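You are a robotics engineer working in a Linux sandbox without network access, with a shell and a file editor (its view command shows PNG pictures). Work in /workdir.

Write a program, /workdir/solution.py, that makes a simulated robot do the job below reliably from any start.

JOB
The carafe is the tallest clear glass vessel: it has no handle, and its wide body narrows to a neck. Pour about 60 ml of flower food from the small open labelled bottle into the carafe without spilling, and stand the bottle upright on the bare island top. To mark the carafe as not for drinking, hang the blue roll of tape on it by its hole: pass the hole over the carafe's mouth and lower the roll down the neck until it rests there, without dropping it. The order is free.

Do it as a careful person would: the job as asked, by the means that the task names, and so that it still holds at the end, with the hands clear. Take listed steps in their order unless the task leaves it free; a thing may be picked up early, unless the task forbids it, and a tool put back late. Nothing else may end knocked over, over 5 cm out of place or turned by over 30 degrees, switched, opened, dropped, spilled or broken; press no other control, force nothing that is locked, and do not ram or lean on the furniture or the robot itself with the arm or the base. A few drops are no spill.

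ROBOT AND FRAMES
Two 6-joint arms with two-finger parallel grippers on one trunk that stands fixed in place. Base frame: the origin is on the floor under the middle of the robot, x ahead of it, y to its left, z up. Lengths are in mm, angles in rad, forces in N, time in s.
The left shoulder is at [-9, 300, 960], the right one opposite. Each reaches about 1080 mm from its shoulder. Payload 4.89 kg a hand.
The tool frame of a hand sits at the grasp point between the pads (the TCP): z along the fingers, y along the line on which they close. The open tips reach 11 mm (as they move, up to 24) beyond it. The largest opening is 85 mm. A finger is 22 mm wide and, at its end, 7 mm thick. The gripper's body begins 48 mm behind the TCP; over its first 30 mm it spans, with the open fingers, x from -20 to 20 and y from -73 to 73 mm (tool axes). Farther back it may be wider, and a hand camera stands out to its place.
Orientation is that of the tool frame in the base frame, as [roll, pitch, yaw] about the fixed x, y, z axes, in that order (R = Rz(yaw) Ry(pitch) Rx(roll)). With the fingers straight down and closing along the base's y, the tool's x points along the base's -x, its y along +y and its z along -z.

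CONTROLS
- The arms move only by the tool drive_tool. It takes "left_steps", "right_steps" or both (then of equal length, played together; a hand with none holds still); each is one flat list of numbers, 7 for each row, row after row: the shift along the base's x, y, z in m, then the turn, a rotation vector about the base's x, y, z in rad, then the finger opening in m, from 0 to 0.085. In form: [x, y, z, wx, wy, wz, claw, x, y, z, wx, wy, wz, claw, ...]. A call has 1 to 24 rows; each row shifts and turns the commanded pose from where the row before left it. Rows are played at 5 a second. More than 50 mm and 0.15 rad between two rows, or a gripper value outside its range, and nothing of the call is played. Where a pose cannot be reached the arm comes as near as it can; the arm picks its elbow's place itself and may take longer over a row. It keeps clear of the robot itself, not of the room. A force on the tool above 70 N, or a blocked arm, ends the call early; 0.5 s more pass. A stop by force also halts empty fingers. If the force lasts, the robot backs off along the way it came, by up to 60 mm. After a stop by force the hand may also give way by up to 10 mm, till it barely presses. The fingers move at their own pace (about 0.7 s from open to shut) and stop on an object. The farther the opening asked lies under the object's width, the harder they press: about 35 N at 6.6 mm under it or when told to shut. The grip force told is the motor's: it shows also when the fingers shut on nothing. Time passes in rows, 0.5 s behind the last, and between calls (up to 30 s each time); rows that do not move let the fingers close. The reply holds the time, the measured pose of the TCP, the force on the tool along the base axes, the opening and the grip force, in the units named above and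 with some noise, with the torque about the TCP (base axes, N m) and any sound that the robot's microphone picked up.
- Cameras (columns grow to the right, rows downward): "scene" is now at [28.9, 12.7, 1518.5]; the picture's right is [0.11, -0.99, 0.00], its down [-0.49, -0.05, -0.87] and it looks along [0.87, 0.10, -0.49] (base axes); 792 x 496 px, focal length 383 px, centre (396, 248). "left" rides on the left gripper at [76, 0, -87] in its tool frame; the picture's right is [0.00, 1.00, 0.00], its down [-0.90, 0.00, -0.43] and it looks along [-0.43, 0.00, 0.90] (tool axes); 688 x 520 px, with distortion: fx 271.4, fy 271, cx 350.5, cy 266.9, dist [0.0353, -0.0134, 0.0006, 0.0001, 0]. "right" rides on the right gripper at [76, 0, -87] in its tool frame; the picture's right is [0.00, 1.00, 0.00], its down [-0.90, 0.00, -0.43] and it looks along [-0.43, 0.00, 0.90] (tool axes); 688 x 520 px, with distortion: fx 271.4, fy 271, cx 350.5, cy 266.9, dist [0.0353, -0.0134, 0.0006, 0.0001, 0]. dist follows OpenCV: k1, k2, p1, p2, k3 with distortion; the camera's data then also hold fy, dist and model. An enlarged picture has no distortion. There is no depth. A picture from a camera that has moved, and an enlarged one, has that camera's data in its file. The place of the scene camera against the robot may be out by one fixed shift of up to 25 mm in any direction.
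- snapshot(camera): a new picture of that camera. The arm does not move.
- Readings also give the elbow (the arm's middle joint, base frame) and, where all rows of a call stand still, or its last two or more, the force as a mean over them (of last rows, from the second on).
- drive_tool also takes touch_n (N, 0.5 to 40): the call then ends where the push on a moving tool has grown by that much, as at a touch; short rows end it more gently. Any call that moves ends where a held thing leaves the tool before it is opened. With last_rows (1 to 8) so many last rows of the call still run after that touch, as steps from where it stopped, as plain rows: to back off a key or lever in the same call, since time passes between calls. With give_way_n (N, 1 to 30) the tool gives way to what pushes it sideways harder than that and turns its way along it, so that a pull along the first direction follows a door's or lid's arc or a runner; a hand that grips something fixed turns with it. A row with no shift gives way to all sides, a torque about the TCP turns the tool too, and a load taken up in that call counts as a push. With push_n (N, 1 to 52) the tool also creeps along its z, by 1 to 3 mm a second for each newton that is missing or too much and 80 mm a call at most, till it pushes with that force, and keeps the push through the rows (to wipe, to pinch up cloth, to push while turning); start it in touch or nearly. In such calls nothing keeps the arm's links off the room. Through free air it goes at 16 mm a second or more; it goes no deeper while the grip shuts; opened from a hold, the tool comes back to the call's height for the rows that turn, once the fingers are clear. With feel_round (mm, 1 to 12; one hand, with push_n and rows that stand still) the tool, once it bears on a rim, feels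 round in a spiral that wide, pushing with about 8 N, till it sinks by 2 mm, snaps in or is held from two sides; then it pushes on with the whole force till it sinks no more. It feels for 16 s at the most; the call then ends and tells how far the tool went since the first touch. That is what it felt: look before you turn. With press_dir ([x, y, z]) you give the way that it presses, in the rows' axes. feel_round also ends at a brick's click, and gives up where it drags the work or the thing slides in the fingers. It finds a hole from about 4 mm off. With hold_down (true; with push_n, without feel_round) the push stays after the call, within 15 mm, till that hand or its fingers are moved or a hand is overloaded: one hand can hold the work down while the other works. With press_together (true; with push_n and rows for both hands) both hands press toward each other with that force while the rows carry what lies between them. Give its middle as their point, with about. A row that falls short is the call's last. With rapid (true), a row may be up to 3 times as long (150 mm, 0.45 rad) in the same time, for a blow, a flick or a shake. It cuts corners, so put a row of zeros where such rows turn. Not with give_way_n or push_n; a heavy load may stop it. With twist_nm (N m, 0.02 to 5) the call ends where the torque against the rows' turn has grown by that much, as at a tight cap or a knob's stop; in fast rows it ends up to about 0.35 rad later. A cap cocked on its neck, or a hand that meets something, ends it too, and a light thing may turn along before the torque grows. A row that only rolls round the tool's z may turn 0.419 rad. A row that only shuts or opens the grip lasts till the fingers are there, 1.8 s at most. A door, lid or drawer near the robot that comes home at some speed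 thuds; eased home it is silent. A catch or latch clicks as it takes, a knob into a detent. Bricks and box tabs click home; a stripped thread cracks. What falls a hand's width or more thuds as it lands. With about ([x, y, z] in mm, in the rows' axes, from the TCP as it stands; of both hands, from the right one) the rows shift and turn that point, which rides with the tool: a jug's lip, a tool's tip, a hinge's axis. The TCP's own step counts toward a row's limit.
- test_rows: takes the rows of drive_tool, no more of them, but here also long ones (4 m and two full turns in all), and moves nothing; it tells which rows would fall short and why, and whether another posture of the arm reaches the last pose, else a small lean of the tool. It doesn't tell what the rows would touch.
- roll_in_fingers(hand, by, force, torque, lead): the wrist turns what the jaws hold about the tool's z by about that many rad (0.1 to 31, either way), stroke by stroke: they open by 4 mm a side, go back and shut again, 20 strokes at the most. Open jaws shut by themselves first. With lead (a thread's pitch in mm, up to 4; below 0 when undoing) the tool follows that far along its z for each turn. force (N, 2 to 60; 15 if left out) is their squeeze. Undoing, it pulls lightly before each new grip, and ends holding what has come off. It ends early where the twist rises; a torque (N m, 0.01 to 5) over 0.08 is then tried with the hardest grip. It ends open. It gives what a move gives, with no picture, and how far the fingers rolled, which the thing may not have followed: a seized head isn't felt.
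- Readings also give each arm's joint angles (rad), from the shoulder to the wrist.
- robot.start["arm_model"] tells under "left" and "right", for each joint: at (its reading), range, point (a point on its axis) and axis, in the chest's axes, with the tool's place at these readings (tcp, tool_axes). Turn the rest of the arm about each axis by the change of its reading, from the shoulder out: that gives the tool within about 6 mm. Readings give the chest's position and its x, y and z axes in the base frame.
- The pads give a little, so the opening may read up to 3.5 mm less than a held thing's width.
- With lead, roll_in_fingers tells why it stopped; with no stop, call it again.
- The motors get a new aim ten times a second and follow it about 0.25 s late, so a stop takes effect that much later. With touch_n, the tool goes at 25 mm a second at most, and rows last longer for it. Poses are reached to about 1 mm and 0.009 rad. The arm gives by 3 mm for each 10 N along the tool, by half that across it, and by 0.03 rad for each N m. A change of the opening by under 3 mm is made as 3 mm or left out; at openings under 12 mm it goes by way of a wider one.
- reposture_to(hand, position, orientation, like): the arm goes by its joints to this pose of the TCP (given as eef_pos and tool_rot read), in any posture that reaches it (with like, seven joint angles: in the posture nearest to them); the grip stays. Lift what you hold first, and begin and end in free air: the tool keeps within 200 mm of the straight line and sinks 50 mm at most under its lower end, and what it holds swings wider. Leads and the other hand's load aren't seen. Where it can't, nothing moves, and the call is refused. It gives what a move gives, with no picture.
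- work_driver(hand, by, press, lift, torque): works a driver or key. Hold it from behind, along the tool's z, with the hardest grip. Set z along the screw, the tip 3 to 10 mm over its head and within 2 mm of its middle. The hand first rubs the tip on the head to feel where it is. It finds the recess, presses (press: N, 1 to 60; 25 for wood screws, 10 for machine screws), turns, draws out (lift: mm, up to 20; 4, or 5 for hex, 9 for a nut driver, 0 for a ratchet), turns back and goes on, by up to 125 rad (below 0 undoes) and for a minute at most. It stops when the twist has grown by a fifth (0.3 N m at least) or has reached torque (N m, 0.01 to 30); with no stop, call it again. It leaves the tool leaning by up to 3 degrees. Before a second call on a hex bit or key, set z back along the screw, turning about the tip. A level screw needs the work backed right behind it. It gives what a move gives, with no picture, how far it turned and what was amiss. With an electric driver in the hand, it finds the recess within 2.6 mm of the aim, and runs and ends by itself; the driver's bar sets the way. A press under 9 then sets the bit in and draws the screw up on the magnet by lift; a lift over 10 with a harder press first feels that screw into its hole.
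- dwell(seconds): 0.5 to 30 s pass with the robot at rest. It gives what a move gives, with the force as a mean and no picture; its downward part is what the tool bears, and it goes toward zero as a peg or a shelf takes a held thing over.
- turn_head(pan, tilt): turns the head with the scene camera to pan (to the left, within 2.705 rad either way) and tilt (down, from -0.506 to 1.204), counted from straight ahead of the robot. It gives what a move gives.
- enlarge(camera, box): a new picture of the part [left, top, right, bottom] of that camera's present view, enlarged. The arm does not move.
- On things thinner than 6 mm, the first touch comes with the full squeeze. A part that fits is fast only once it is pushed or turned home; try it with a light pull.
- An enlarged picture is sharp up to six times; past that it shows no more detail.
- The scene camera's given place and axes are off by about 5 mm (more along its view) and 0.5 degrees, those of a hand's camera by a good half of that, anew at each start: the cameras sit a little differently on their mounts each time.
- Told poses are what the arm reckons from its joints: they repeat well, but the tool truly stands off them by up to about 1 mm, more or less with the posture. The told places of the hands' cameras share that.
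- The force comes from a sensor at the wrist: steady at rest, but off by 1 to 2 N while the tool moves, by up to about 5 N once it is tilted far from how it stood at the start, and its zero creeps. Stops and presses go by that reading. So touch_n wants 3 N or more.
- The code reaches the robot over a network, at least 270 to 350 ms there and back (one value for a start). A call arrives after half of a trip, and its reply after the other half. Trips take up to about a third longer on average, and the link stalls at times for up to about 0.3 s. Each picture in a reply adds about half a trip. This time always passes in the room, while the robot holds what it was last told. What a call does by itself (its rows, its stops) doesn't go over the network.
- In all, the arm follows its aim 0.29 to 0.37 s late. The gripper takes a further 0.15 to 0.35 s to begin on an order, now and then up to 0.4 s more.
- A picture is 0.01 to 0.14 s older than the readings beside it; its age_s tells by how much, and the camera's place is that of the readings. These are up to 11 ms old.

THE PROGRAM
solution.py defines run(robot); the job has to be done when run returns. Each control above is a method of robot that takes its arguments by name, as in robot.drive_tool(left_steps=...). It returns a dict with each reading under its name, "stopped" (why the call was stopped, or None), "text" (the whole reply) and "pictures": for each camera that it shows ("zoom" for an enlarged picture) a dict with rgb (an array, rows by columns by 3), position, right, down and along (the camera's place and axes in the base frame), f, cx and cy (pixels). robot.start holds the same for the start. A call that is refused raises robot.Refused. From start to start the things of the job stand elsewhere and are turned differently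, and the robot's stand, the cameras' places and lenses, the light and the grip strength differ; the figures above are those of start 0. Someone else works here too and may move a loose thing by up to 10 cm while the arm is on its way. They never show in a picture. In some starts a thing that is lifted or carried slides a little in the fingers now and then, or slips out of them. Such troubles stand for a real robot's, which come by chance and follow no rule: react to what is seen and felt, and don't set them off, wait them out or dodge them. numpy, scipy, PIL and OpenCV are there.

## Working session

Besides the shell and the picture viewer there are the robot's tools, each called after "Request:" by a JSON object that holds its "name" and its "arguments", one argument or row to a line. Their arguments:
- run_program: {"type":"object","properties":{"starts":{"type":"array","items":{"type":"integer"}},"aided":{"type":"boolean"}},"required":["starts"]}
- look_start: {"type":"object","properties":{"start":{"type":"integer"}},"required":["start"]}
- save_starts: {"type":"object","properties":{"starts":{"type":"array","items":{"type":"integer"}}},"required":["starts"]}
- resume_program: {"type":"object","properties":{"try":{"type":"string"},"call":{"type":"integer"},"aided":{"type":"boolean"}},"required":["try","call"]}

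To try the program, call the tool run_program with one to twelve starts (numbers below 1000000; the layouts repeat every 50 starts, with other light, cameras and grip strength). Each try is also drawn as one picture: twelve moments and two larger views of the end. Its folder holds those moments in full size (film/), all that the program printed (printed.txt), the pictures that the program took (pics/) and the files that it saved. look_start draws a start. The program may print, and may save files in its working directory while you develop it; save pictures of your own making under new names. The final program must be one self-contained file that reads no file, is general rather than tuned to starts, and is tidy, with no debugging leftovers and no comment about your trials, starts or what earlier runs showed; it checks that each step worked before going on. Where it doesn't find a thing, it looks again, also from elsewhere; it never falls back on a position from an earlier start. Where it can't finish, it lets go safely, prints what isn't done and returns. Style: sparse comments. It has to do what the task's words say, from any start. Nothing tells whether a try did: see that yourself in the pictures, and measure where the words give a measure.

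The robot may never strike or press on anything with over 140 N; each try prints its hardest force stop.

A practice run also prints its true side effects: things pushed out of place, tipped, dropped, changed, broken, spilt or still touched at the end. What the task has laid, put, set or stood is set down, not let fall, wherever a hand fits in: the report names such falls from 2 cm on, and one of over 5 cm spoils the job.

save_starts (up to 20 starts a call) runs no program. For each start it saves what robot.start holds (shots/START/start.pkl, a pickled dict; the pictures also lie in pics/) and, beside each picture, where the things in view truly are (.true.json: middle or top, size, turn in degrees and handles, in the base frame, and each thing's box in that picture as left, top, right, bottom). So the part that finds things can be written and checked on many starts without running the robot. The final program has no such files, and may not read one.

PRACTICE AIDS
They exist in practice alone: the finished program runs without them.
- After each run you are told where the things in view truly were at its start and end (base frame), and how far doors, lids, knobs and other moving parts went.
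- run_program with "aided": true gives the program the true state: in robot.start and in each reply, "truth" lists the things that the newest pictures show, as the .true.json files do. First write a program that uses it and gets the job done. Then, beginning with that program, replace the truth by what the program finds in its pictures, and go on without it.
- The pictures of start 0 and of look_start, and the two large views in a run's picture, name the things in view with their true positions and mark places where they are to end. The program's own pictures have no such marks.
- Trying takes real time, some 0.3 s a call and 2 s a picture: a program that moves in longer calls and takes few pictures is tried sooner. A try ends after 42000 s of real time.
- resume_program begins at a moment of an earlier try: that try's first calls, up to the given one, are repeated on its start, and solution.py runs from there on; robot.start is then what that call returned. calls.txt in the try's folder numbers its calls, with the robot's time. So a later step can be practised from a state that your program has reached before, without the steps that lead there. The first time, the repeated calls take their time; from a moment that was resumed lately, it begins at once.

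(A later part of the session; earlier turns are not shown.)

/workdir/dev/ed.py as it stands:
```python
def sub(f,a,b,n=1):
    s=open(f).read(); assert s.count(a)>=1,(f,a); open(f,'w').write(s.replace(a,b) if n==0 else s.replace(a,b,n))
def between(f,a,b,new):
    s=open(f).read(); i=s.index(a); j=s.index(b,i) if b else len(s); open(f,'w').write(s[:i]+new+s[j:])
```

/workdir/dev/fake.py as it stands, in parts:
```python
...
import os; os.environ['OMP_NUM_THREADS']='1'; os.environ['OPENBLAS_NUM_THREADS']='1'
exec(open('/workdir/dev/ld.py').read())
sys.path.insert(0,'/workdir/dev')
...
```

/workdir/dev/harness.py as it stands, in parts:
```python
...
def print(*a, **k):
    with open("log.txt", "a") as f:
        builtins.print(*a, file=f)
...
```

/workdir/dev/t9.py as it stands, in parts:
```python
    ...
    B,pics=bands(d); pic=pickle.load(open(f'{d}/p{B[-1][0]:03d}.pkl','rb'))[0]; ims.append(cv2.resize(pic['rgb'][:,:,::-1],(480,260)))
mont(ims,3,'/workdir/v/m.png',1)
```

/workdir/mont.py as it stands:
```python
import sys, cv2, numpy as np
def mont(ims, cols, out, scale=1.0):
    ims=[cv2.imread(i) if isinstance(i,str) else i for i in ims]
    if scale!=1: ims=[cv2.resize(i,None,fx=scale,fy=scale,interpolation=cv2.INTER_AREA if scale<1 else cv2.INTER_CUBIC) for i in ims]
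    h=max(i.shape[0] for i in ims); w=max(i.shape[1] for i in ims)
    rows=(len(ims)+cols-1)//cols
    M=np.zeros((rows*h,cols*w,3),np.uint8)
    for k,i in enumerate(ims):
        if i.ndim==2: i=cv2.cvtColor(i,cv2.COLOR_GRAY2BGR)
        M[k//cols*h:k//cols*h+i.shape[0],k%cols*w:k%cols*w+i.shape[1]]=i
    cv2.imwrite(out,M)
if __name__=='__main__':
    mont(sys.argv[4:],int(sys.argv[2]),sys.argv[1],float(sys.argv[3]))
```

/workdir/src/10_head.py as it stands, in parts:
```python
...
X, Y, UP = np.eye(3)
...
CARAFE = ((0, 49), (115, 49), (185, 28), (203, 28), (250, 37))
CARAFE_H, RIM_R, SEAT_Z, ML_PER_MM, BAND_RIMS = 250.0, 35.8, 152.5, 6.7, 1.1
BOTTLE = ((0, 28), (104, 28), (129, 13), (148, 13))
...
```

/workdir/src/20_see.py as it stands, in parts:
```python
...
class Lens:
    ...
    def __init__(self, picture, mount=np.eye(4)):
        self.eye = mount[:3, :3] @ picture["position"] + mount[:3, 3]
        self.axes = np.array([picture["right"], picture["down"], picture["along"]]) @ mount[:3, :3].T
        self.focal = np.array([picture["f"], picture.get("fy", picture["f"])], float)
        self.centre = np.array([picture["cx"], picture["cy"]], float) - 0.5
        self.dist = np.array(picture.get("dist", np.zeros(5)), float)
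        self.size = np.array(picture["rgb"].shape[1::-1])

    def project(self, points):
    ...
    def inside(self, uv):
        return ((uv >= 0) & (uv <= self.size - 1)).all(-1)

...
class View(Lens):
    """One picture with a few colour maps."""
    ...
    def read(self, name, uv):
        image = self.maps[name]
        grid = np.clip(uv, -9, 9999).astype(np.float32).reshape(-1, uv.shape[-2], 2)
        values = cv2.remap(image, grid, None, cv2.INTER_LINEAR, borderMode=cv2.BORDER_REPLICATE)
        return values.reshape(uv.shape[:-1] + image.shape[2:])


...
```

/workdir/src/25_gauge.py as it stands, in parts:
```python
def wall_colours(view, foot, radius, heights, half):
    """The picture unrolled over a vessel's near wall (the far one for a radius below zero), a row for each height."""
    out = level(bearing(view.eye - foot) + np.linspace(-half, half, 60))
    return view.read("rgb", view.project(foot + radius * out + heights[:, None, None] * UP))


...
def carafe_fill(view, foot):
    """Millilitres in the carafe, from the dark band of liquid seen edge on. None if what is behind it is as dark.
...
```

Request:
{"name": "run_program", "arguments": {
  "starts": [40,41,42,43,44,45,46,47,48,49]
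}}

```text
start 40: the program ran to its end; ended at 265 s after 125 calls; force stops 0; side effects: none; picture: runs/028_start40/film.png
truly, at the start (base frame, mm): bottle of flower food middle [604.0, -222.0, 974.0], turned -171.0 degrees; carafe middle [740.0, 94.0, 1025.0], turned 80.0 degrees; island top top [1010.0, 150.0, 900.0], turned -90.0 degrees; masking tape middle [735.0, 270.0, 912.0], turned -147.0 degrees
truly, at the end (base frame, mm): bottle of flower food middle [603.0, -219.0, 974.0], turned -171.0 degrees; carafe middle [740.0, 94.0, 1025.0], turned 80.0 degrees; island top top [1010.0, 150.0, 900.0], turned -90.0 degrees; masking tape middle [740.0, 94.0, 1065.0], turned 151.0 degrees
truly, parts that move: kitchen scale tare button slides from 0 (shut) to 2 (open) mm: -0 at the start, -0 to -0 on the way, -0 at the end; top left island unit drawer slides from 0 (shut) to 475 (open) mm: 0 at the start, 0 to 0 on the way, 0 at the end; ink pad lid turns from 0 (shut) to 180 (open) degrees: 180 at the start, 180 to 180 on the way, 180 at the end; second left island unit drawer slides from 0 (shut) to 475 (open) mm: 0 at the start, 0 to 0 on the way, 0 at the end
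Trouble: the roll is not where it was
Done: the roll hangs on the carafe, which holds about 60 ml.

start 41: the program ran to its end; ended at 245 s after 117 calls; force stops 0; side effects: none; picture: runs/028_start41/film.png
truly, at the start (base frame, mm): bottle of flower food middle [708.0, -287.0, 974.0], turned 123.0 degrees; carafe middle [695.0, -166.0, 1025.0], turned 176.0 degrees; island top top [1110.0, 150.0, 900.0], turned -90.0 degrees; masking tape middle [828.0, 94.0, 912.0], turned 87.0 degrees
truly, at the end (base frame, mm): bottle of flower food middle [707.0, -287.0, 974.0], turned 91.0 degrees; carafe middle [695.0, -166.0, 1025.0], turned 176.0 degrees; island top top [1110.0, 150.0, 900.0], turned -90.0 degrees; masking tape middle [695.0, -166.0, 1065.0], turned -7.0 degrees
truly, parts that move: top left island unit drawer slides from 0 (shut) to 475 (open) mm: 0 at the start, 0 to 0 on the way, 0 at the end; second left island unit drawer slides from 0 (shut) to 475 (open) mm: 0 at the start, 0 to 0 on the way, 0 at the end; left vase cupboard door turns from 0 (shut) to 108 (open) degrees: 0 at the start, 0 to 0 on the way, 0 at the end
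Done: the roll hangs on the carafe, which holds about 59 ml.

start 42: the program ran to its end; ended at 250 s after 127 calls; force stops 0; side effects: none; picture: runs/028_start42/film.png
truly, at the start (base frame, mm): bottle of flower food middle [621.0, -256.0, 974.0], turned 3.0 degrees; carafe middle [691.0, 61.0, 1025.0], turned 180.0 degrees; island top top [1060.0, 200.0, 900.0], turned -90.0 degrees; masking tape middle [690.0, 300.0, 912.0], turned 163.0 degrees
truly, at the end (base frame, mm): bottle of flower food middle [645.0, -259.0, 974.0], turned 5.0 degrees; carafe middle [691.0, 61.0, 1025.0], turned 180.0 degrees; island top top [1060.0, 200.0, 900.0], turned -90.0 degrees; masking tape middle [691.0, 61.0, 1065.0], turned 143.0 degrees
truly, parts that move: kitchen scale tare button slides from 0 (shut) to 2 (open) mm: -0 at the start, -0 to -0 on the way, -0 at the end; top left island unit drawer slides from 0 (shut) to 475 (open) mm: 0 at the start, 0 to 0 on the way, 0 at the end; second left island unit drawer slides from 0 (shut) to 475 (open) mm: 0 at the start, 0 to 0 on the way, 0 at the end
Done: the roll hangs on the carafe, which holds about 60 ml.

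start 43: the program ran to its end; ended at 246 s after 121 calls; force stops 0; side effects: none; picture: runs/028_start43/film.png
truly, at the start (base frame, mm): bottle of flower food middle [699.0, -196.0, 974.0], turned -108.0 degrees; carafe middle [679.0, -26.0, 1025.0], turned -178.0 degrees; island top top [1010.0, 200.0, 900.0], turned -90.0 degrees; masking tape middle [660.0, 174.0, 912.0], turned -60.0 degrees
truly, at the end (base frame, mm): bottle of flower food middle [699.0, -195.0, 974.0], turned -107.0 degrees; carafe middle [679.0, -26.0, 1025.0], turned -178.0 degrees; island top top [1010.0, 200.0, 900.0], turned -90.0 degrees; masking tape middle [679.0, -26.0, 1065.0], turned -108.0 degrees
truly, parts that move: top left island unit drawer slides from 0 (shut) to 475 (open) mm: 0 at the start, 0 to 0 on the way, 0 at the end; kitchen scale tare button slides from 0 (shut) to 2 (open) mm: -0 at the start, -0 to -0 on the way, -0 at the end; second left island unit drawer slides from 0 (shut) to 475 (open) mm: 0 at the start, 0 to 0 on the way, 0 at the end; left vase cupboard door turns from 0 (shut) to 108 (open) degrees: 0 at the start, 0 to 0 on the way, 0 at the end
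Trouble: the roll is not where it was
Done: the roll hangs on the carafe, which holds about 60 ml.

start 44: the program ran to its end; ended at 236 s after 113 calls; force stops 0; side effects: none; picture: runs/028_start44/film.png
truly, at the start (base frame, mm): bottle of flower food middle [711.0, -303.0, 974.0], turned -168.0 degrees; carafe middle [797.0, -9.0, 1025.0], turned -83.0 degrees; island top top [1110.0, 200.0, 900.0], turned -90.0 degrees; masking tape middle [754.0, 132.0, 912.0], turned -68.0 degrees
truly, at the end (base frame, mm): bottle of flower food middle [711.0, -302.0, 974.0], turned -168.0 degrees; carafe middle [797.0, -9.0, 1025.0], turned -83.0 degrees; island top top [1110.0, 200.0, 900.0], turned -90.0 degrees; masking tape middle [797.0, -9.0, 1066.0], turned -105.0 degrees
truly, parts that move: top left island unit drawer slides from 0 (shut) to 475 (open) mm: 0 at the start, 0 to 0 on the way, 0 at the end; kitchen scale tare button slides from 0 (shut) to 2 (open) mm: -0 at the start, -0 to -0 on the way, -0 at the end; second left island unit drawer slides from 0 (shut) to 475 (open) mm: 0 at the start, 0 to 0 on the way, 0 at the end; left vase cupboard door turns from 0 (shut) to 108 (open) degrees: 0 at the start, 0 to 0 on the way, 0 at the end
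Done: the roll hangs on the carafe, which holds about 62 ml.

start 45: the program ran to its end; ended at 257 s after 130 calls; force stops 0; side effects: none; picture: runs/028_start45/film.png
truly, at the start (base frame, mm): bottle of flower food middle [647.0, -91.0, 974.0], turned 127.0 degrees; carafe middle [670.0, 70.0, 1025.0], turned 104.0 degrees; island top top [1060.0, 250.0, 900.0], turned -90.0 degrees; masking tape middle [678.0, 253.0, 912.0], turned -109.0 degrees
truly, at the end (base frame, mm): bottle of flower food middle [647.0, -91.0, 974.0], turned 129.0 degrees; carafe middle [670.0, 70.0, 1025.0], turned 104.0 degrees; island top top [1060.0, 250.0, 900.0], turned -90.0 degrees; masking tape middle [670.0, 70.0, 1065.0], turned -171.0 degrees
truly, parts that move: top left island unit drawer slides from 0 (shut) to 475 (open) mm: 0 at the start, 0 to 0 on the way, 0 at the end; kitchen scale tare button slides from 0 (shut) to 2 (open) mm: -0 at the start, -0 to -0 on the way, -0 at the end; second left island unit drawer slides from 0 (shut) to 475 (open) mm: 0 at the start, 0 to 0 on the way, 0 at the end; left vase cupboard door turns from 0 (shut) to 108 (open) degrees: 0 at the start, 0 to 0 on the way, 0 at the end
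Trouble: the roll is not where it was
Done: the roll hangs on the carafe, which holds about 59 ml.

start 46: the program ran to its end; ended at 256 s after 126 calls; force stops 0; side effects: none; picture: runs/028_start46/film.png
truly, at the start (base frame, mm): bottle of flower food middle [730.0, -305.0, 974.0], turned -116.0 degrees; carafe middle [733.0, -30.0, 1025.0], turned -63.0 degrees; island top top [1060.0, 150.0, 900.0], turned -90.0 degrees; masking tape middle [776.0, 225.0, 912.0], turned -133.0 degrees
truly, at the end (base frame, mm): bottle of flower food middle [730.0, -304.0, 974.0], turned -116.0 degrees; carafe middle [733.0, -30.0, 1025.0], turned -63.0 degrees; island top top [1060.0, 150.0, 900.0], turned -90.0 degrees; masking tape middle [733.0, -30.0, 1066.0], turned -153.0 degrees
truly, parts that move: kitchen scale tare button slides from 0 (shut) to 2 (open) mm: -0 at the start, -0 to -0 on the way, -0 at the end; top left island unit drawer slides from 0 (shut) to 475 (open) mm: 0 at the start, 0 to 0 on the way, 0 at the end; second left island unit drawer slides from 0 (shut) to 475 (open) mm: 0 at the start, 0 to 0 on the way, 0 at the end
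Done: the roll hangs on the carafe, which holds about 63 ml.

start 47: the program ran to its end; ended at 304 s after 146 calls; force stops 0; side effects: none; picture: runs/028_start47/film.png
truly, at the start (base frame, mm): bottle of flower food middle [740.0, -155.0, 974.0], turned -140.0 degrees; carafe middle [674.0, -11.0, 1025.0], turned -114.0 degrees; island top top [1060.0, 200.0, 900.0], turned -90.0 degrees; masking tape middle [671.0, 258.0, 912.0], turned 107.0 degrees
truly, at the end (base frame, mm): bottle of flower food middle [741.0, -157.0, 974.0], turned -162.0 degrees; carafe middle [674.0, -11.0, 1025.0], turned -113.0 degrees; island top top [1060.0, 200.0, 900.0], turned -90.0 degrees; masking tape middle [674.0, -11.0, 1065.0], turned 93.0 degrees
truly, parts that move: kitchen scale tare button slides from 0 (shut) to 2 (open) mm: -0 at the start, -0 to -0 on the way, -0 at the end; top left island unit drawer slides from 0 (shut) to 475 (open) mm: 0 at the start, 0 to 0 on the way, 0 at the end; second left island unit drawer slides from 0 (shut) to 475 (open) mm: 0 at the start, 0 to 0 on the way, 0 at the end; left vase cupboard door turns from 0 (shut) to 108 (open) degrees: 0 at the start, 0 to 0 on the way, 0 at the end
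Trouble: the roll no longer lies where it was put
Done: the roll hangs on the carafe, which holds about 57 ml.

start 48: the program ran to its end; ended at 233 s after 113 calls; force stops 0; side effects: none; picture: runs/028_start48/film.png
truly, at the start (base frame, mm): bottle of flower food middle [798.0, -175.0, 974.0], turned 160.0 degrees; carafe middle [862.0, -48.0, 1025.0], turned 172.0 degrees; island top top [1060.0, 150.0, 900.0], turned -90.0 degrees; masking tape middle [714.0, 72.0, 912.0], turned -94.0 degrees
truly, at the end (base frame, mm): bottle of flower food middle [798.0, -172.0, 974.0], turned 162.0 degrees; carafe middle [862.0, -48.0, 1025.0], turned 172.0 degrees; island top top [1060.0, 150.0, 900.0], turned -90.0 degrees; masking tape middle [862.0, -48.0, 1065.0], turned -135.0 degrees
truly, parts that move: top left island unit drawer slides from 0 (shut) to 475 (open) mm: 0 at the start, 0 to 0 on the way, 0 at the end; second left island unit drawer slides from 0 (shut) to 475 (open) mm: 0 at the start, 0 to 0 on the way, 0 at the end; left vase cupboard door turns from 0 (shut) to 108 (open) degrees: 0 at the start, 0 to 0 on the way, 0 at the end
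Done: the roll hangs on the carafe, which holds about 60 ml.

start 49: the program ran to its end; ended at 239 s after 110 calls; force stops 0; side effects: none; picture: runs/028_start49/film.png
truly, at the start (base frame, mm): bottle of flower food middle [942.0, 38.0, 974.0], turned 111.0 degrees; carafe middle [752.0, -50.0, 1025.0], turned -18.0 degrees; island top top [1110.0, 250.0, 900.0], turned -90.0 degrees; masking tape middle [770.0, 205.0, 912.0], turned -27.0 degrees
truly, at the end (base frame, mm): bottle of flower food middle [945.0, 38.0, 974.0], turned 113.0 degrees; carafe middle [752.0, -50.0, 1025.0], turned -18.0 degrees; island top top [1110.0, 250.0, 900.0], turned -90.0 degrees; masking tape middle [752.0, -50.0, 1065.0], turned -47.0 degrees
truly, parts that move: top left island unit drawer slides from 0 (shut) to 475 (open) mm: 0 at the start, 0 to 0 on the way, 0 at the end; kitchen scale tare button slides from 0 (shut) to 2 (open) mm: -0 at the start, -0 to -0 on the way, -0 at the end; second left island unit drawer slides from 0 (shut) to 475 (open) mm: 0 at the start, 0 to 0 on the way, 0 at the end; left vase cupboard door turns from 0 (shut) to 108 (open) degrees: 0 at the start, 0 to 0 on the way, 0 at the end
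Done: the roll hangs on the carafe, which holds about 61 ml.
```

```bash
cd /workdir && cat > dev/t11.py <<'EOF'
exec(open('/workdir/dev/ld.py').read())
import json
C={40:(740,94),41:(695,-166),42:(691,61),43:(679,-26),44:(797,-9),45:(670,70),46:(733,-30),47:(674,-11),48:(862,-48),49:(752,-50)}
def pic(f):
    p=json.load(open(f)); p['rgb']=cv2.imread(f[:-5]+'.png')[:,:,::-1].copy(); return p
ends=[];lv=[]
for k,c in C.items():
    d=f'/workdir/runs/028_start{k}'; foot=np.array([*c,900.])
    im=cv2.imread(sorted(glob.glob(d+'/film/*.png'))[-1]); h,w=im.shape[:2]
    im=cv2.resize(im[int(.33*h):int(.75*h),int(.33*w):int(.72*w)],(400,270),interpolation=cv2.INTER_CUBIC); cv2.putText(im,str(k),(4,20),0,.7,(0,255,255),2); ends.append(im)
    L=[p for p in map(pic,sorted(glob.glob(d+'/pics/*_zoom.json'))) if abs(p['position'][2]-912)<10 and abs(p['along'][2])<.03 and np.hypot(*(np.array(p['position'][:2])-c))>170 and p['f']>900]
    L=[p for p in L if View(p).inside(View(p).project(foot+10*UP))]
    v=View(L[-1]); hs=np.arange(-4,26,.12)
    s=cv2.resize((np.clip(wall_colours(v,foot,47.5,hs,1.1)*1.3,0,1)[::-1,:,::-1]*255).astype(np.uint8),(300,len(hs)))
    for z in range(0,26,5): y=int((26-z)/.12); cv2.line(s,(0,y),(14,y),(0,255,255),1); cv2.putText(s,str(z),(16,y+4),0,.4,(0,255,255),1)
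    cv2.putText(s,str(k),(250,20),0,.7,(0,255,255),2); lv.append(s)
    print(k,[round(carafe_fill(View(p),foot) or -1,1) for p in L])
mont(ends,4,'/workdir/v/m.png',1); mont(lv,5,'/workdir/v/m2.png',1)
EOF
python3 dev/t11.py; sed -n 28,62p runs/028_start47/calls.txt | cut -c1-150
```

```text
28 50.3 s drive_tool
29 52.4 s drive_tool
30 52.8 s enlarge
31 54.9 s drive_tool
32 56.4 s drive_tool
33 59.0 s drive_tool
34 63.1 s drive_tool
35 67.1 s drive_tool
36 69.2 s reposture_to
37 71.1 s drive_tool
38 74.7 s drive_tool
39 75.0 s enlarge
40 77.0 s drive_tool
41 79.5 s drive_tool
42 80.8 s drive_tool
43 85.1 s drive_tool
44 87.2 s reposture_to
45 91.1 s drive_tool
46 91.4 s enlarge
47 93.4 s drive_tool
48 97.2 s drive_tool
49 101.0 s drive_tool
50 101.3 s enlarge
51 103.8 s drive_tool
52 104.2 s enlarge
53 106.5 s drive_tool
54 108.9 s drive_tool
55 110.4 s drive_tool
56 112.3 s drive_tool
57 112.7 s enlarge
58 114.8 s drive_tool
59 117.0 s drive_tool
60 117.3 s enlarge
61 119.7 s drive_tool
62 121.7 s drive_toolTraceback (most recent call last):
  File "/workdir/dev/t11.py", line 13, in <module>
    v=View(L[-1]); hs=np.arange(-4,26,.12)
           ~^^^^
IndexError: list index out of range
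```

```bash
cd /workdir && ls runs/028_start40/pics | tail -30 | tr '\n' ' '; cat $(ls runs/028_start40/pics/*_zoom.json | tail -4 | head -1)
```

```text
110_zoom.json 110_zoom.png 112_zoom.json 112_zoom.png 114_zoom.json 114_zoom.png 117_zoom.json 117_zoom.png 119_zoom.json 119_zoom.png 124_zoom.json 124_zoom.png 127_zoom.json 127_zoom.png 130_zoom.json 130_zoom.png 131_zoom.json 131_zoom.png 135_zoom.json 135_zoom.png 136_zoom.json 136_zoom.png 137_zoom.json 137_zoom.png 141_zoom.json 141_zoom.png 147_zoom.json 147_zoom.png 154_zoom.json 154_zoom.png {"position": [489.9, 303.0, 912.5], "right": [0.6441, 0.7649, 0.0031], "down": [-0.2045, 0.1682, 0.9643], "along": [0.7371, -0.6218, 0.2648], "f": 601.9, "cx": 342.8, "cy": 196.7, "age_s": 0.127}
```

```bash
cd /workdir && sed -i "s/ and abs(p\['along'\]\[2\])<.03//; s/and p\['f'\]>900\]/and p['f']>1100][-4:]/" dev/t11.py && python3 dev/t11.py
```

```text
40 [39.5, 61.6]Traceback (most recent call last):
  File "/workdir/dev/t11.py", line 13, in <module>
    v=View(L[-1]); hs=np.arange(-4,26,.12)
           ~^^^^
IndexError: list index out of range
```

```bash
cd /workdir && python3 - <<'EOF'
import json,glob
for k in (41,):
    for f in sorted(glob.glob(f'/workdir/runs/028_start{k}/pics/*_zoom.json'))[-14:]:
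        p=json.load(open(f)); print(f[-14:],p['position'],p['f'],p['along'])
EOF
```

```text
/105_zoom.json [690.4, -397.8, 967.7] 365.7 [0.1413, 0.9759, -0.166]
/110_zoom.json [547.3, -256.7, 1120.6] 365.7 [0.1683, 0.9716, -0.1666]
/112_zoom.json [562.8, 40.2, 912.6] 529.3 [0.3002, -0.9538, -0.0006]
/115_zoom.json [574.9, -262.3, 1170.0] 367.6 [0.0163, 0.9983, -0.0568]
/116_zoom.json [562.5, 40.4, 912.5] 529.5 [0.3002, -0.9538, -0.0008]
/120_zoom.json [562.5, 40.4, 912.6] 1053.2 [0.3003, -0.9538, -0.0008]
/121_zoom.json [574.8, -261.3, 1169.2] 367.6 [0.0181, 0.9983, -0.0548]
/122_zoom.json [562.5, 40.4, 912.6] 529.5 [0.3003, -0.9538, -0.0008]
/126_zoom.json [562.4, 40.4, 912.6] 1053.2 [0.3003, -0.9538, -0.0008]
/127_zoom.json [575.2, -261.7, 1169.1] 367.6 [0.02, 0.9984, -0.0526]
/128_zoom.json [562.5, 40.4, 912.6] 529.5 [0.3003, -0.9538, -0.0008]
/132_zoom.json [562.4, 40.4, 912.5] 1053.2 [0.3003, -0.9538, -0.0008]
/137_zoom.json [633.2, -373.4, 998.5] 368.5 [0.6323, 0.7577, -0.1619]
/144_zoom.json [578.5, -438.7, 1013.4] 499.9 [0.6313, 0.7575, -0.166]
```

```bash
cd /workdir && sed -i "s/p\['f'\]>1100/p['f']>850/" dev/t11.py && python3 dev/t11.py
```

```text
40 [39.5, 61.6]
41 [36.9, 57.0, 60.3]
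42 [40.2, 61.0]
43 [40.9, 59.6]
44 [42.2, 61.6]
45 [42.2, 61.0]
46 [36.2, 63.6]
47 [39.5, 57.6]
48 [-1, 42.9, 41.5, 60.3]
49 [38.9, 60.3]
```

View /workdir/v/m.png

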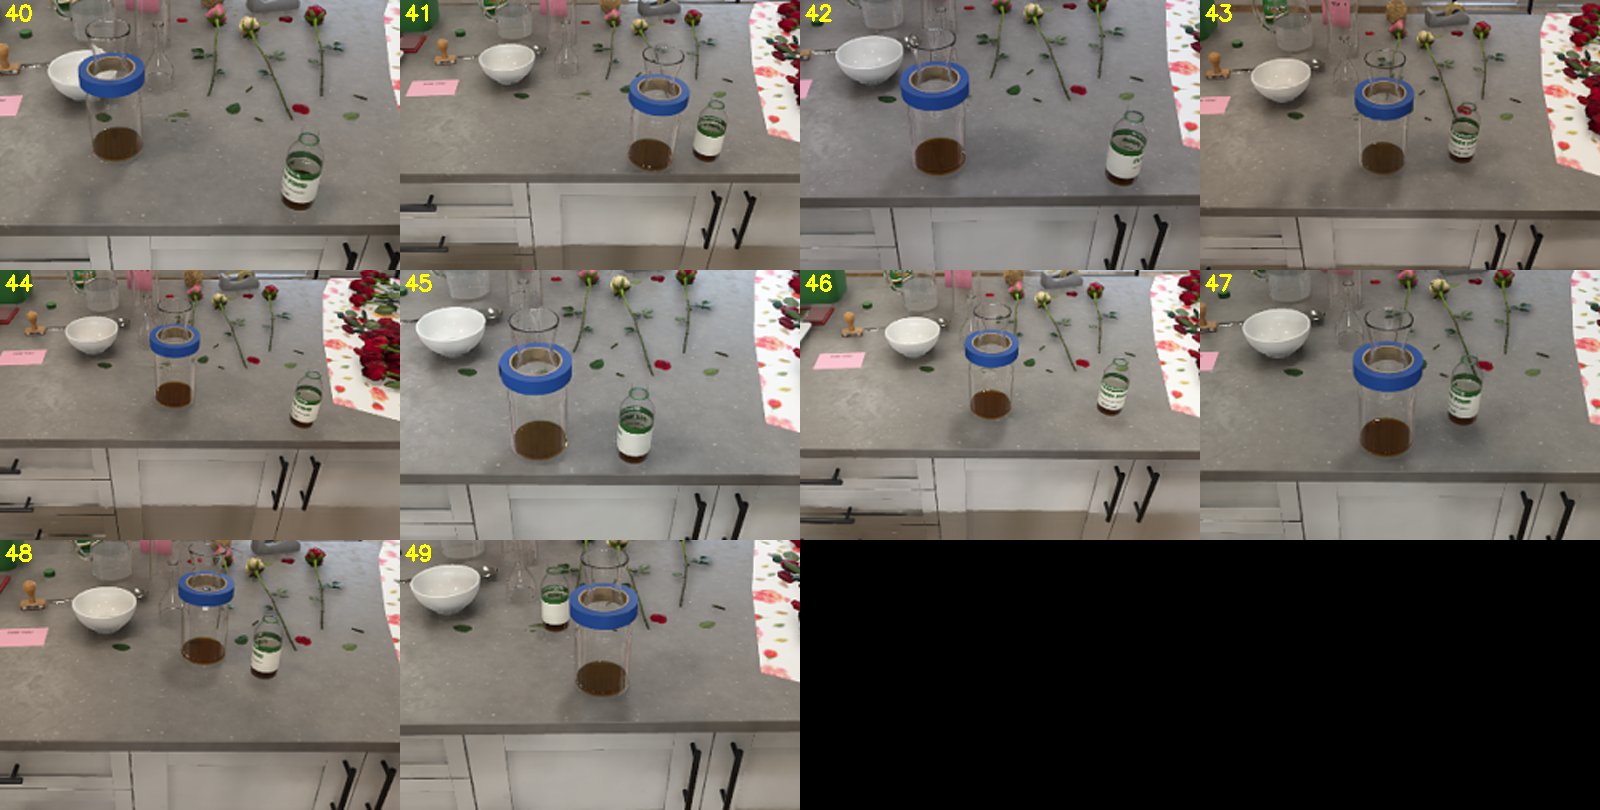

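View /workdir/v/m2.png

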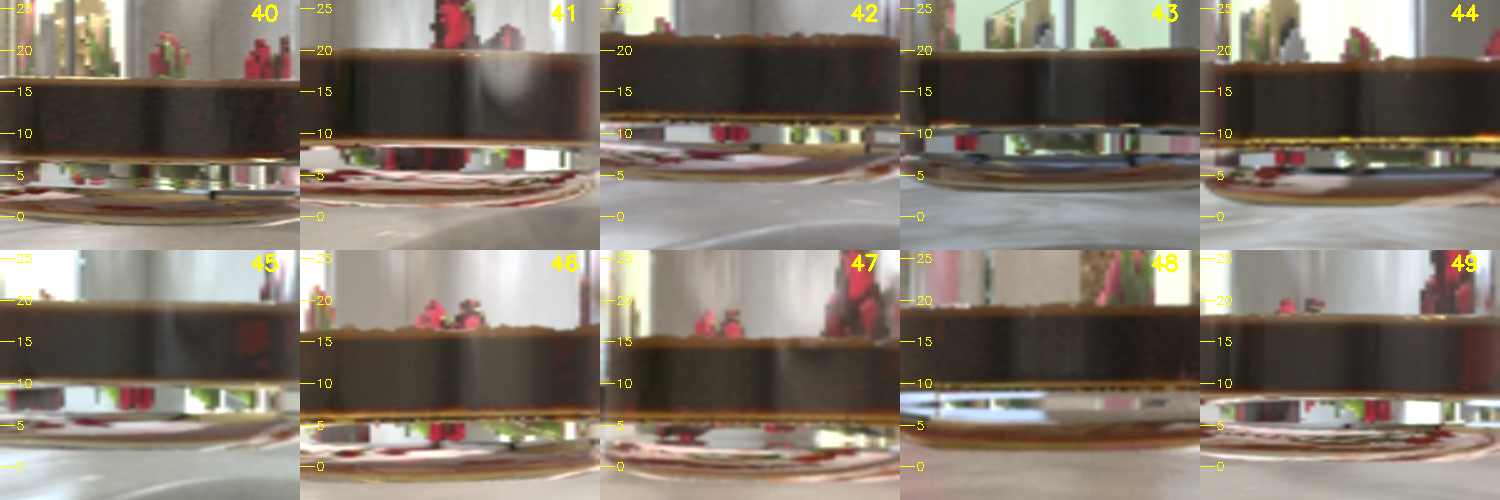

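View /workdir/runs/028_start47/film.png

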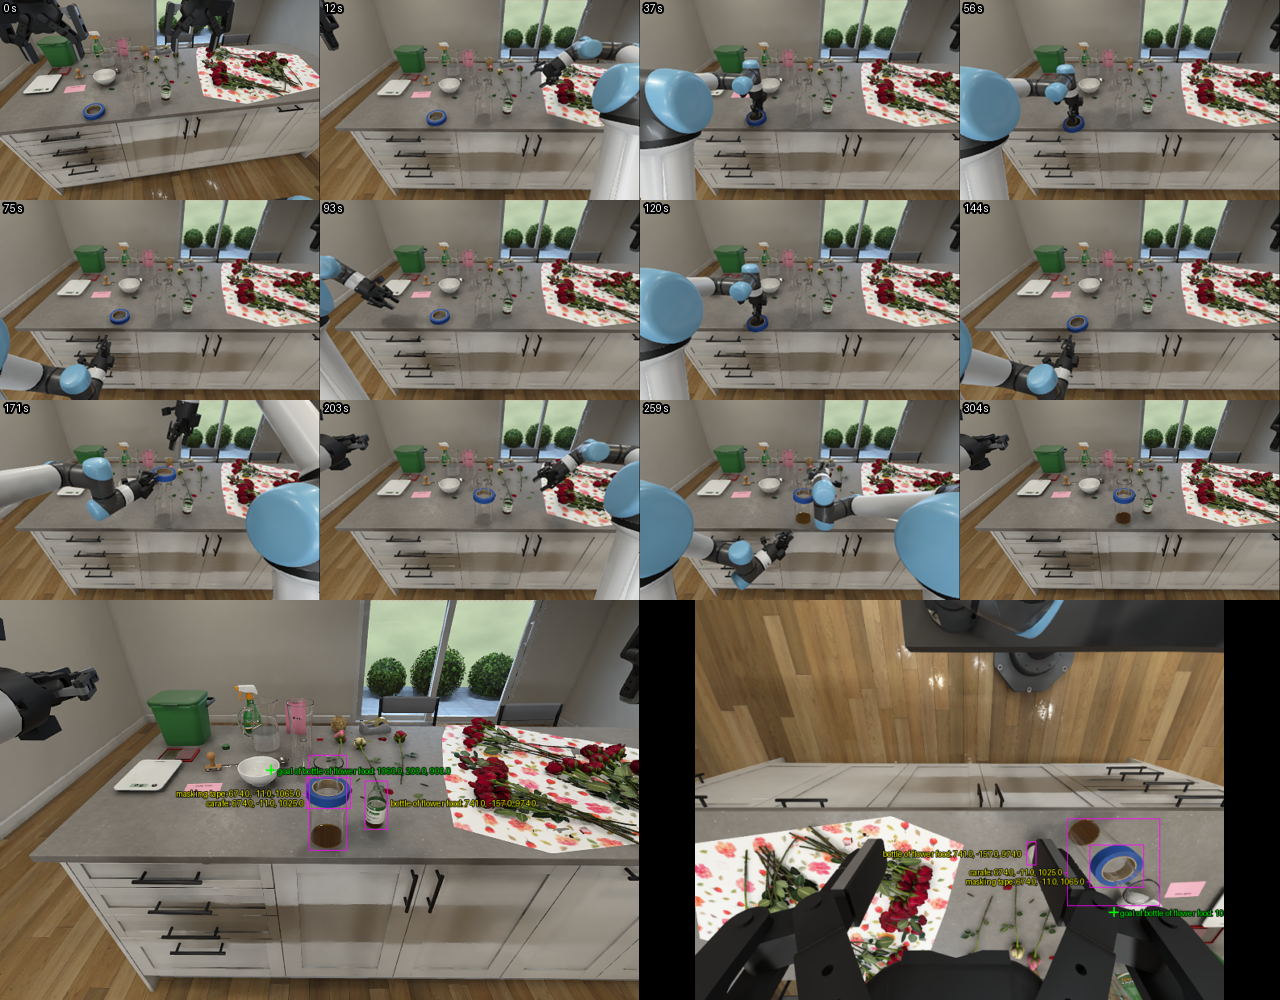

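```bash
cd /workdir && cat > dev/t12.py <<'EOF'
exec(open('/workdir/dev/t11.py').read().split('ends=[]')[0])
def cf(view, foot, pc):
    heights = np.arange(-6, 34, .1)
    red = np.percentile(wall_colours(view, foot, CARAFE[0][1] - 1.5, heights, 0.8)[..., 0], pc, axis=1)
    smooth = ndimage.uniform_filter1d(red, 20)
    core = int(np.argmin(smooth + (heights < 2) + (heights > 20)))
    dark, light = smooth[core], np.percentile(red, 75)
    runs, _ = ndimage.label(red < dark + 0.2 * (light - dark))
    return (.1 * np.sum(runs == runs[core]) + BAND_RIMS)*ML_PER_MM
def bycol(view,foot):
    heights = np.arange(-6, 34, .1)
    R = wall_colours(view, foot, CARAFE[0][1] - 1.5, heights, 0.8)[..., 0]
    red=np.percentile(R,70,axis=1); smooth = ndimage.uniform_filter1d(red, 20)
    core = int(np.argmin(smooth + (heights < 2) + (heights > 20)))
    out=[]
    for part in np.array_split(R,6,axis=1):
        r=np.median(part,1); dark=r[core-10:core+10].mean(); light=np.percentile(red,75)
        runs,_=ndimage.label(r<dark+.2*(light-dark)); out.append((.1*np.sum(runs==runs[core])+BAND_RIMS)*ML_PER_MM)
    return np.round(out)
ims=[]
for k,c in C.items():
    d=f'/workdir/runs/028_start{k}'; foot=np.array([*c,900.])
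    P=list(map(pic,sorted(glob.glob(d+'/pics/*_zoom.json'))))
    L=[p for p in P if abs(p['position'][2]-912)<10 and np.hypot(*(np.array(p['position'][:2])-c))>170 and p['f']>850][-3 if k==41 else -1:]
    for p in L:
        v=View(p); print(k,[round(cf(v,foot,pc)) for pc in (30,50,70)],bycol(v,foot))
        if k==41: ims.append(p['rgb'][:,:,::-1])
    if k==41: ims+= [cv2.resize(P[-1]['rgb'][:,:,::-1],ims[0].shape[1::-1])]
mont(ims,2,'/workdir/v/m.png',1)
EOF
python3 dev/t12.py
```

```text
40 [60, 61, 62] [62. 62. 62. 63. 64. 62.]
41 [38, 38, 37] [38. 38. 39. 39. 36. 38.]
41 [62, 62, 57] [62. 62. 62. 61. 40. 59.]
41 [69, 70, 60] [69. 70. 70. 67. 40. 62.]
42 [61, 61, 61] [62. 62. 62. 61. 62. 62.]
43 [61, 61, 60] [58. 62. 61. 61. 60. 60.]
44 [60, 62, 62] [62. 62. 62. 63. 62. 63.]
45 [60, 61, 61] [62. 62. 61. 62. 61. 62.]
46 [64, 63, 64] [66. 66. 65. 64. 65. 65.]
47 [56, 56, 58] [57. 57. 57. 58. 56. 58.]
48 [60, 60, 60] [61. 60. 60. 60. 60. 59.]
49 [60, 60, 60] [60. 61. 61. 61. 61. 61.]
```

View /workdir/v/m.png

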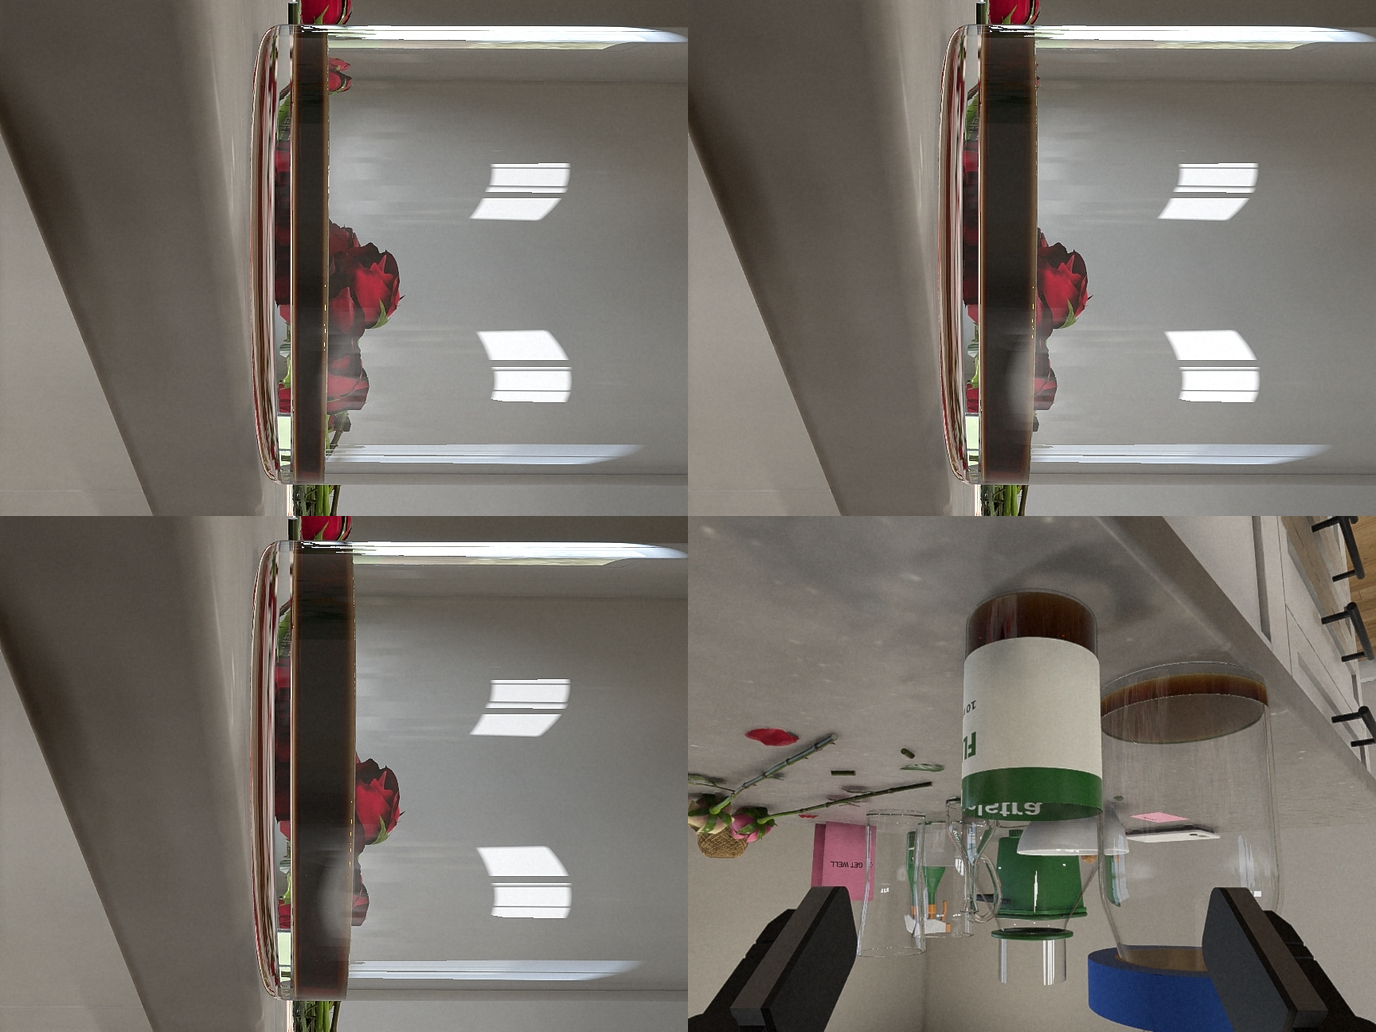

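```bash
cd /workdir && python3 - <<'EOF'
exec(open('dev/ed.py').read())
between('src/25_gauge.py','def carafe_fill',None,'''def carafe_fill(view, foot):
    """Millilitres in the carafe, from the dark band of liquid seen edge on. None if what is behind it is as dark.

    Less than about 25 ml lie in puddles, and read as nothing. The depth is a median, so that glare does not count.
    """
    step = 0.1
    heights = np.arange(-6, 34, step)
    red = wall_colours(view, foot, CARAFE[0][1] - 1.5, heights, 0.8)[..., 0]
    middle, upper = np.percentile(red, (50, 70), axis=1)
    smooth = ndimage.uniform_filter1d(upper, 20)
    core = int(np.argmin(smooth + (heights < 2) + (heights > 20)))
    if smooth[core] > max(0.38 * np.percentile(upper, 75), 0.25):
        return 0.0
    dark, light = ndimage.uniform_filter1d(middle, 20)[core], np.percentile(middle, 75)
    runs, _ = ndimage.label(middle < dark + 0.2 * (light - dark))
    depth = step * np.sum(runs == runs[core]) + BAND_RIMS
    return float(depth * ML_PER_MM) if runs[core] and depth < 18 else None


''')
EOF
cat > dev/t13.py <<'EOF'
exec(open('/workdir/dev/t12.py').read().split('ims=[]')[0])
import re
def bands(d):
    out=[];pics=[]
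    for l in open(d+'/log.txt'):
        m=re.match(r'\s+\[(\d+)\] picture enlarge (\w+)',l)
        if m: pics.append(int(m[1]))
        if l.startswith('PULSE'): out.append(pics[-1])
    return out,pics
rows=[]
for d in sorted(glob.glob('/workdir/runs/02[567]_*')):
    for i in bands(d)[0]:
        p=pickle.load(open(f'{d}/p{i:03d}.pkl','rb')); rows.append((d[14:],View(p[0]),p[2]['carafe']))
for k,c in C.items():
    P=list(map(pic,sorted(glob.glob(f'/workdir/runs/028_start{k}/pics/*_zoom.json'))))
    for p in [p for p in P if abs(p['position'][2]-912)<10 and np.hypot(*(np.array(p['position'][:2])-c))>170 and p['f']>850][-3 if k==41 else -1:]:
        rows.append((f'028_{k}',View(p),np.array([*c,900.])))
worst=0
for n,v,f in rows:
    r=[carafe_fill(v,f+o) for o in ([0,0,0],[3,4,4],[-3,-4,-4])]; g=np.median(bycol(v,f))
    if None in r or max(abs(np.array(r)-g))>2.5 or '028_41' in n: print(n,[x and round(x) for x in r],'columns',bycol(v,f))
print(len(rows),'wet pictures')
dry=[]
for d in sorted(glob.glob('/workdir/runs/02[12]_*')):
    for i in bands(d)[1]:
        p=pickle.load(open(f'{d}/p{i:03d}.pkl','rb'))
        if abs(p[0]['position'][2]-912)<8 and p[3][1][0]=='bottle' and p[0]['f']>1200: dry.append(carafe_fill(View(p[0]),p[2]['carafe']))
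print('dry',dry)
EOF
python3 dev/t13.py
```

```text
025_start18 [51, 52, 51] columns [54. 54. 54. 53. 54. 52.]
025_start18 [61, 62, 62] columns [65. 64. 64. 64. 64. 64.]
025_start27 [0.0, 0.0, 0.0] columns [17. 17. 18. 19. 20. 23.]
026_start57 [42, 42, 42] columns [44. 45. 46. 46. 46. 47.]
026_start57 [62, 62, 62] columns [65. 66. 66. 67. 67. 68.]
027_start11070 [58, 59, 57] columns [60. 60. 59. 60. 60. 60.]
027_start3059 [35, 36, 33] columns [35. 33. 32. 36. 38. 38.]
027_start5063 [45, 46, 45] columns [48. 47. 48. 48. 48. 46.]
027_start5063 [61, 62, 61] columns [64. 64. 64. 65. 64. 63.]
027_start6064 [40, 39, 40] columns [42. 43. 44. 45. 45. 45.]
027_start6064 [56, 55, 56] columns [58. 58. 60. 60. 61. 60.]
027_start9067 [60, 62, 60] columns [65. 63. 62. 63. 64. 64.]
028_41 [38, 38, 40] columns [38. 38. 39. 39. 36. 38.]
028_41 [62, 62, 62] columns [62. 62. 62. 61. 40. 59.]
028_41 [70, 69, 70] columns [69. 70. 70. 67. 40. 62.]
028_46 [63, 62, 64] columns [66. 66. 65. 64. 65. 65.]
90 wet pictures
dry [0.0, 0.0, 0.0, 0.0, 0.0, 0.0, 0.0, 0.0, 0.0, 0.0, 0.0, 0.0, 0.0, 0.0, 0.0, 0.0, 0.0, 0.0, 0.0, 0.0, 0.0]
```

```bash
cd /workdir && python3 - <<'EOF'
exec(open('dev/ed.py').read())
between('src/25_gauge.py','def carafe_fill',None,'''def carafe_fill(view, foot):
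    """Millilitres in the carafe, from the dark band of liquid seen edge on. None if what is behind it is as dark.

    The depth is the median over upright strips, so that glare does not count. Mere puddles read as nothing.
    """
    step = 0.1
    heights = np.arange(-6, 34, step)
    red = wall_colours(view, foot, CARAFE[0][1] - 1.5, heights, 0.8)[..., 0]
    rows = ndimage.uniform_filter1d(np.percentile(red, 70, axis=1), 20)
    core, light = int(np.argmin(rows + (heights < 2) + (heights > 20))), np.percentile(rows, 75)
    if rows[core] > max(0.38 * light, 0.25):
        return 0.0
    depths = []
    for strip in np.array_split(red, 7, axis=1):
        profile = np.median(strip, axis=1)
        dark = profile[core - 10:core + 10].mean()
        runs, _ = ndimage.label(profile < dark + 0.2 * (light - dark))
        depths.append(step * np.sum(runs == runs[core]) if runs[core] else 0.0)
    depth = float(np.median(depths))
    return (depth + BAND_RIMS) * ML_PER_MM if 1 < depth < 17 else None


''')
sub('src/10_head.py','6.7, 1.1','6.7, 1.0')
EOF
cat >> dev/t13.py <<'EOF'
ref={28:67,30:66,31:57,32:65,33:59,26:57,34:54,29:52}
last={n:carafe_fill(v,f) for n,v,f in rows}
print('gauge - bottle drop',[round(last[f'025_start{k}']-r,1) for k,r in ref.items()])
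print({n:round(x) for n,x in last.items() if not n.startswith('025')})
EOF
python3 dev/t13.py; ./build.sh; awk 'length>120' solution.py | wc -l; python3 dev/fake.py 0 6
```

```text
025_start27 [0.0, 0.0, 0.0] columns [16. 17. 17. 18. 19. 23.]
026_start57 [45, 45, 42] columns [44. 44. 45. 45. 45. 46.]
026_start57 [66, 66, 63] columns [64. 65. 66. 66. 66. 67.]
027_start6064 [44, 43, 41] columns [42. 42. 43. 44. 44. 44.]
027_start6064 [59, 58, 57] columns [58. 58. 59. 60. 60. 60.]
028_41 [38, 38, 38] columns [37. 38. 38. 38. 36. 38.]
028_41 [61, 60, 61] columns [61. 62. 62. 60. 40. 58.]
028_41 [68, 66, 68] columns [68. 69. 69. 66. 39. 61.]
90 wet pictures
dry [0.0, 0.0, 0.0, 0.0, 0.0, 0.0, 0.0, 0.0, 0.0, 0.0, 0.0, 0.0, 0.0, 0.0, 0.0, 0.0, 0.0, 0.0, 0.0, 0.0, 0.0]
gauge - bottle drop [-4.7, 0.3, -0.0, -2.0, -2.0, -1.4, 0.9, 2.9]
{'026_start21': 61, '026_start35': 61, '026_start37': 59, '026_start38': 62, '026_start39': 63, '026_start50': 58, '026_start52': 60, '026_start53': 61, '026_start54': 59, '026_start57': 66, '026_start58': 63, '026_start62': 64, '027_start10069': 61, '027_start1055': 60, '027_start11070': 59, '027_start12072': 60, '027_start2056': 63, '027_start3059': 61, '027_start4060': 62, '027_start5063': 64, '027_start6064': 59, '027_start7065': 58, '027_start8066': 65, '027_start9067': 62, '028_40': 62, '028_41': 68, '028_42': 61, '028_43': 60, '028_44': 62, '028_45': 61, '028_46': 65, '028_47': 56, '028_48': 60, '028_49': 60}
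1398 solution.py
0
good 6 of 6
```

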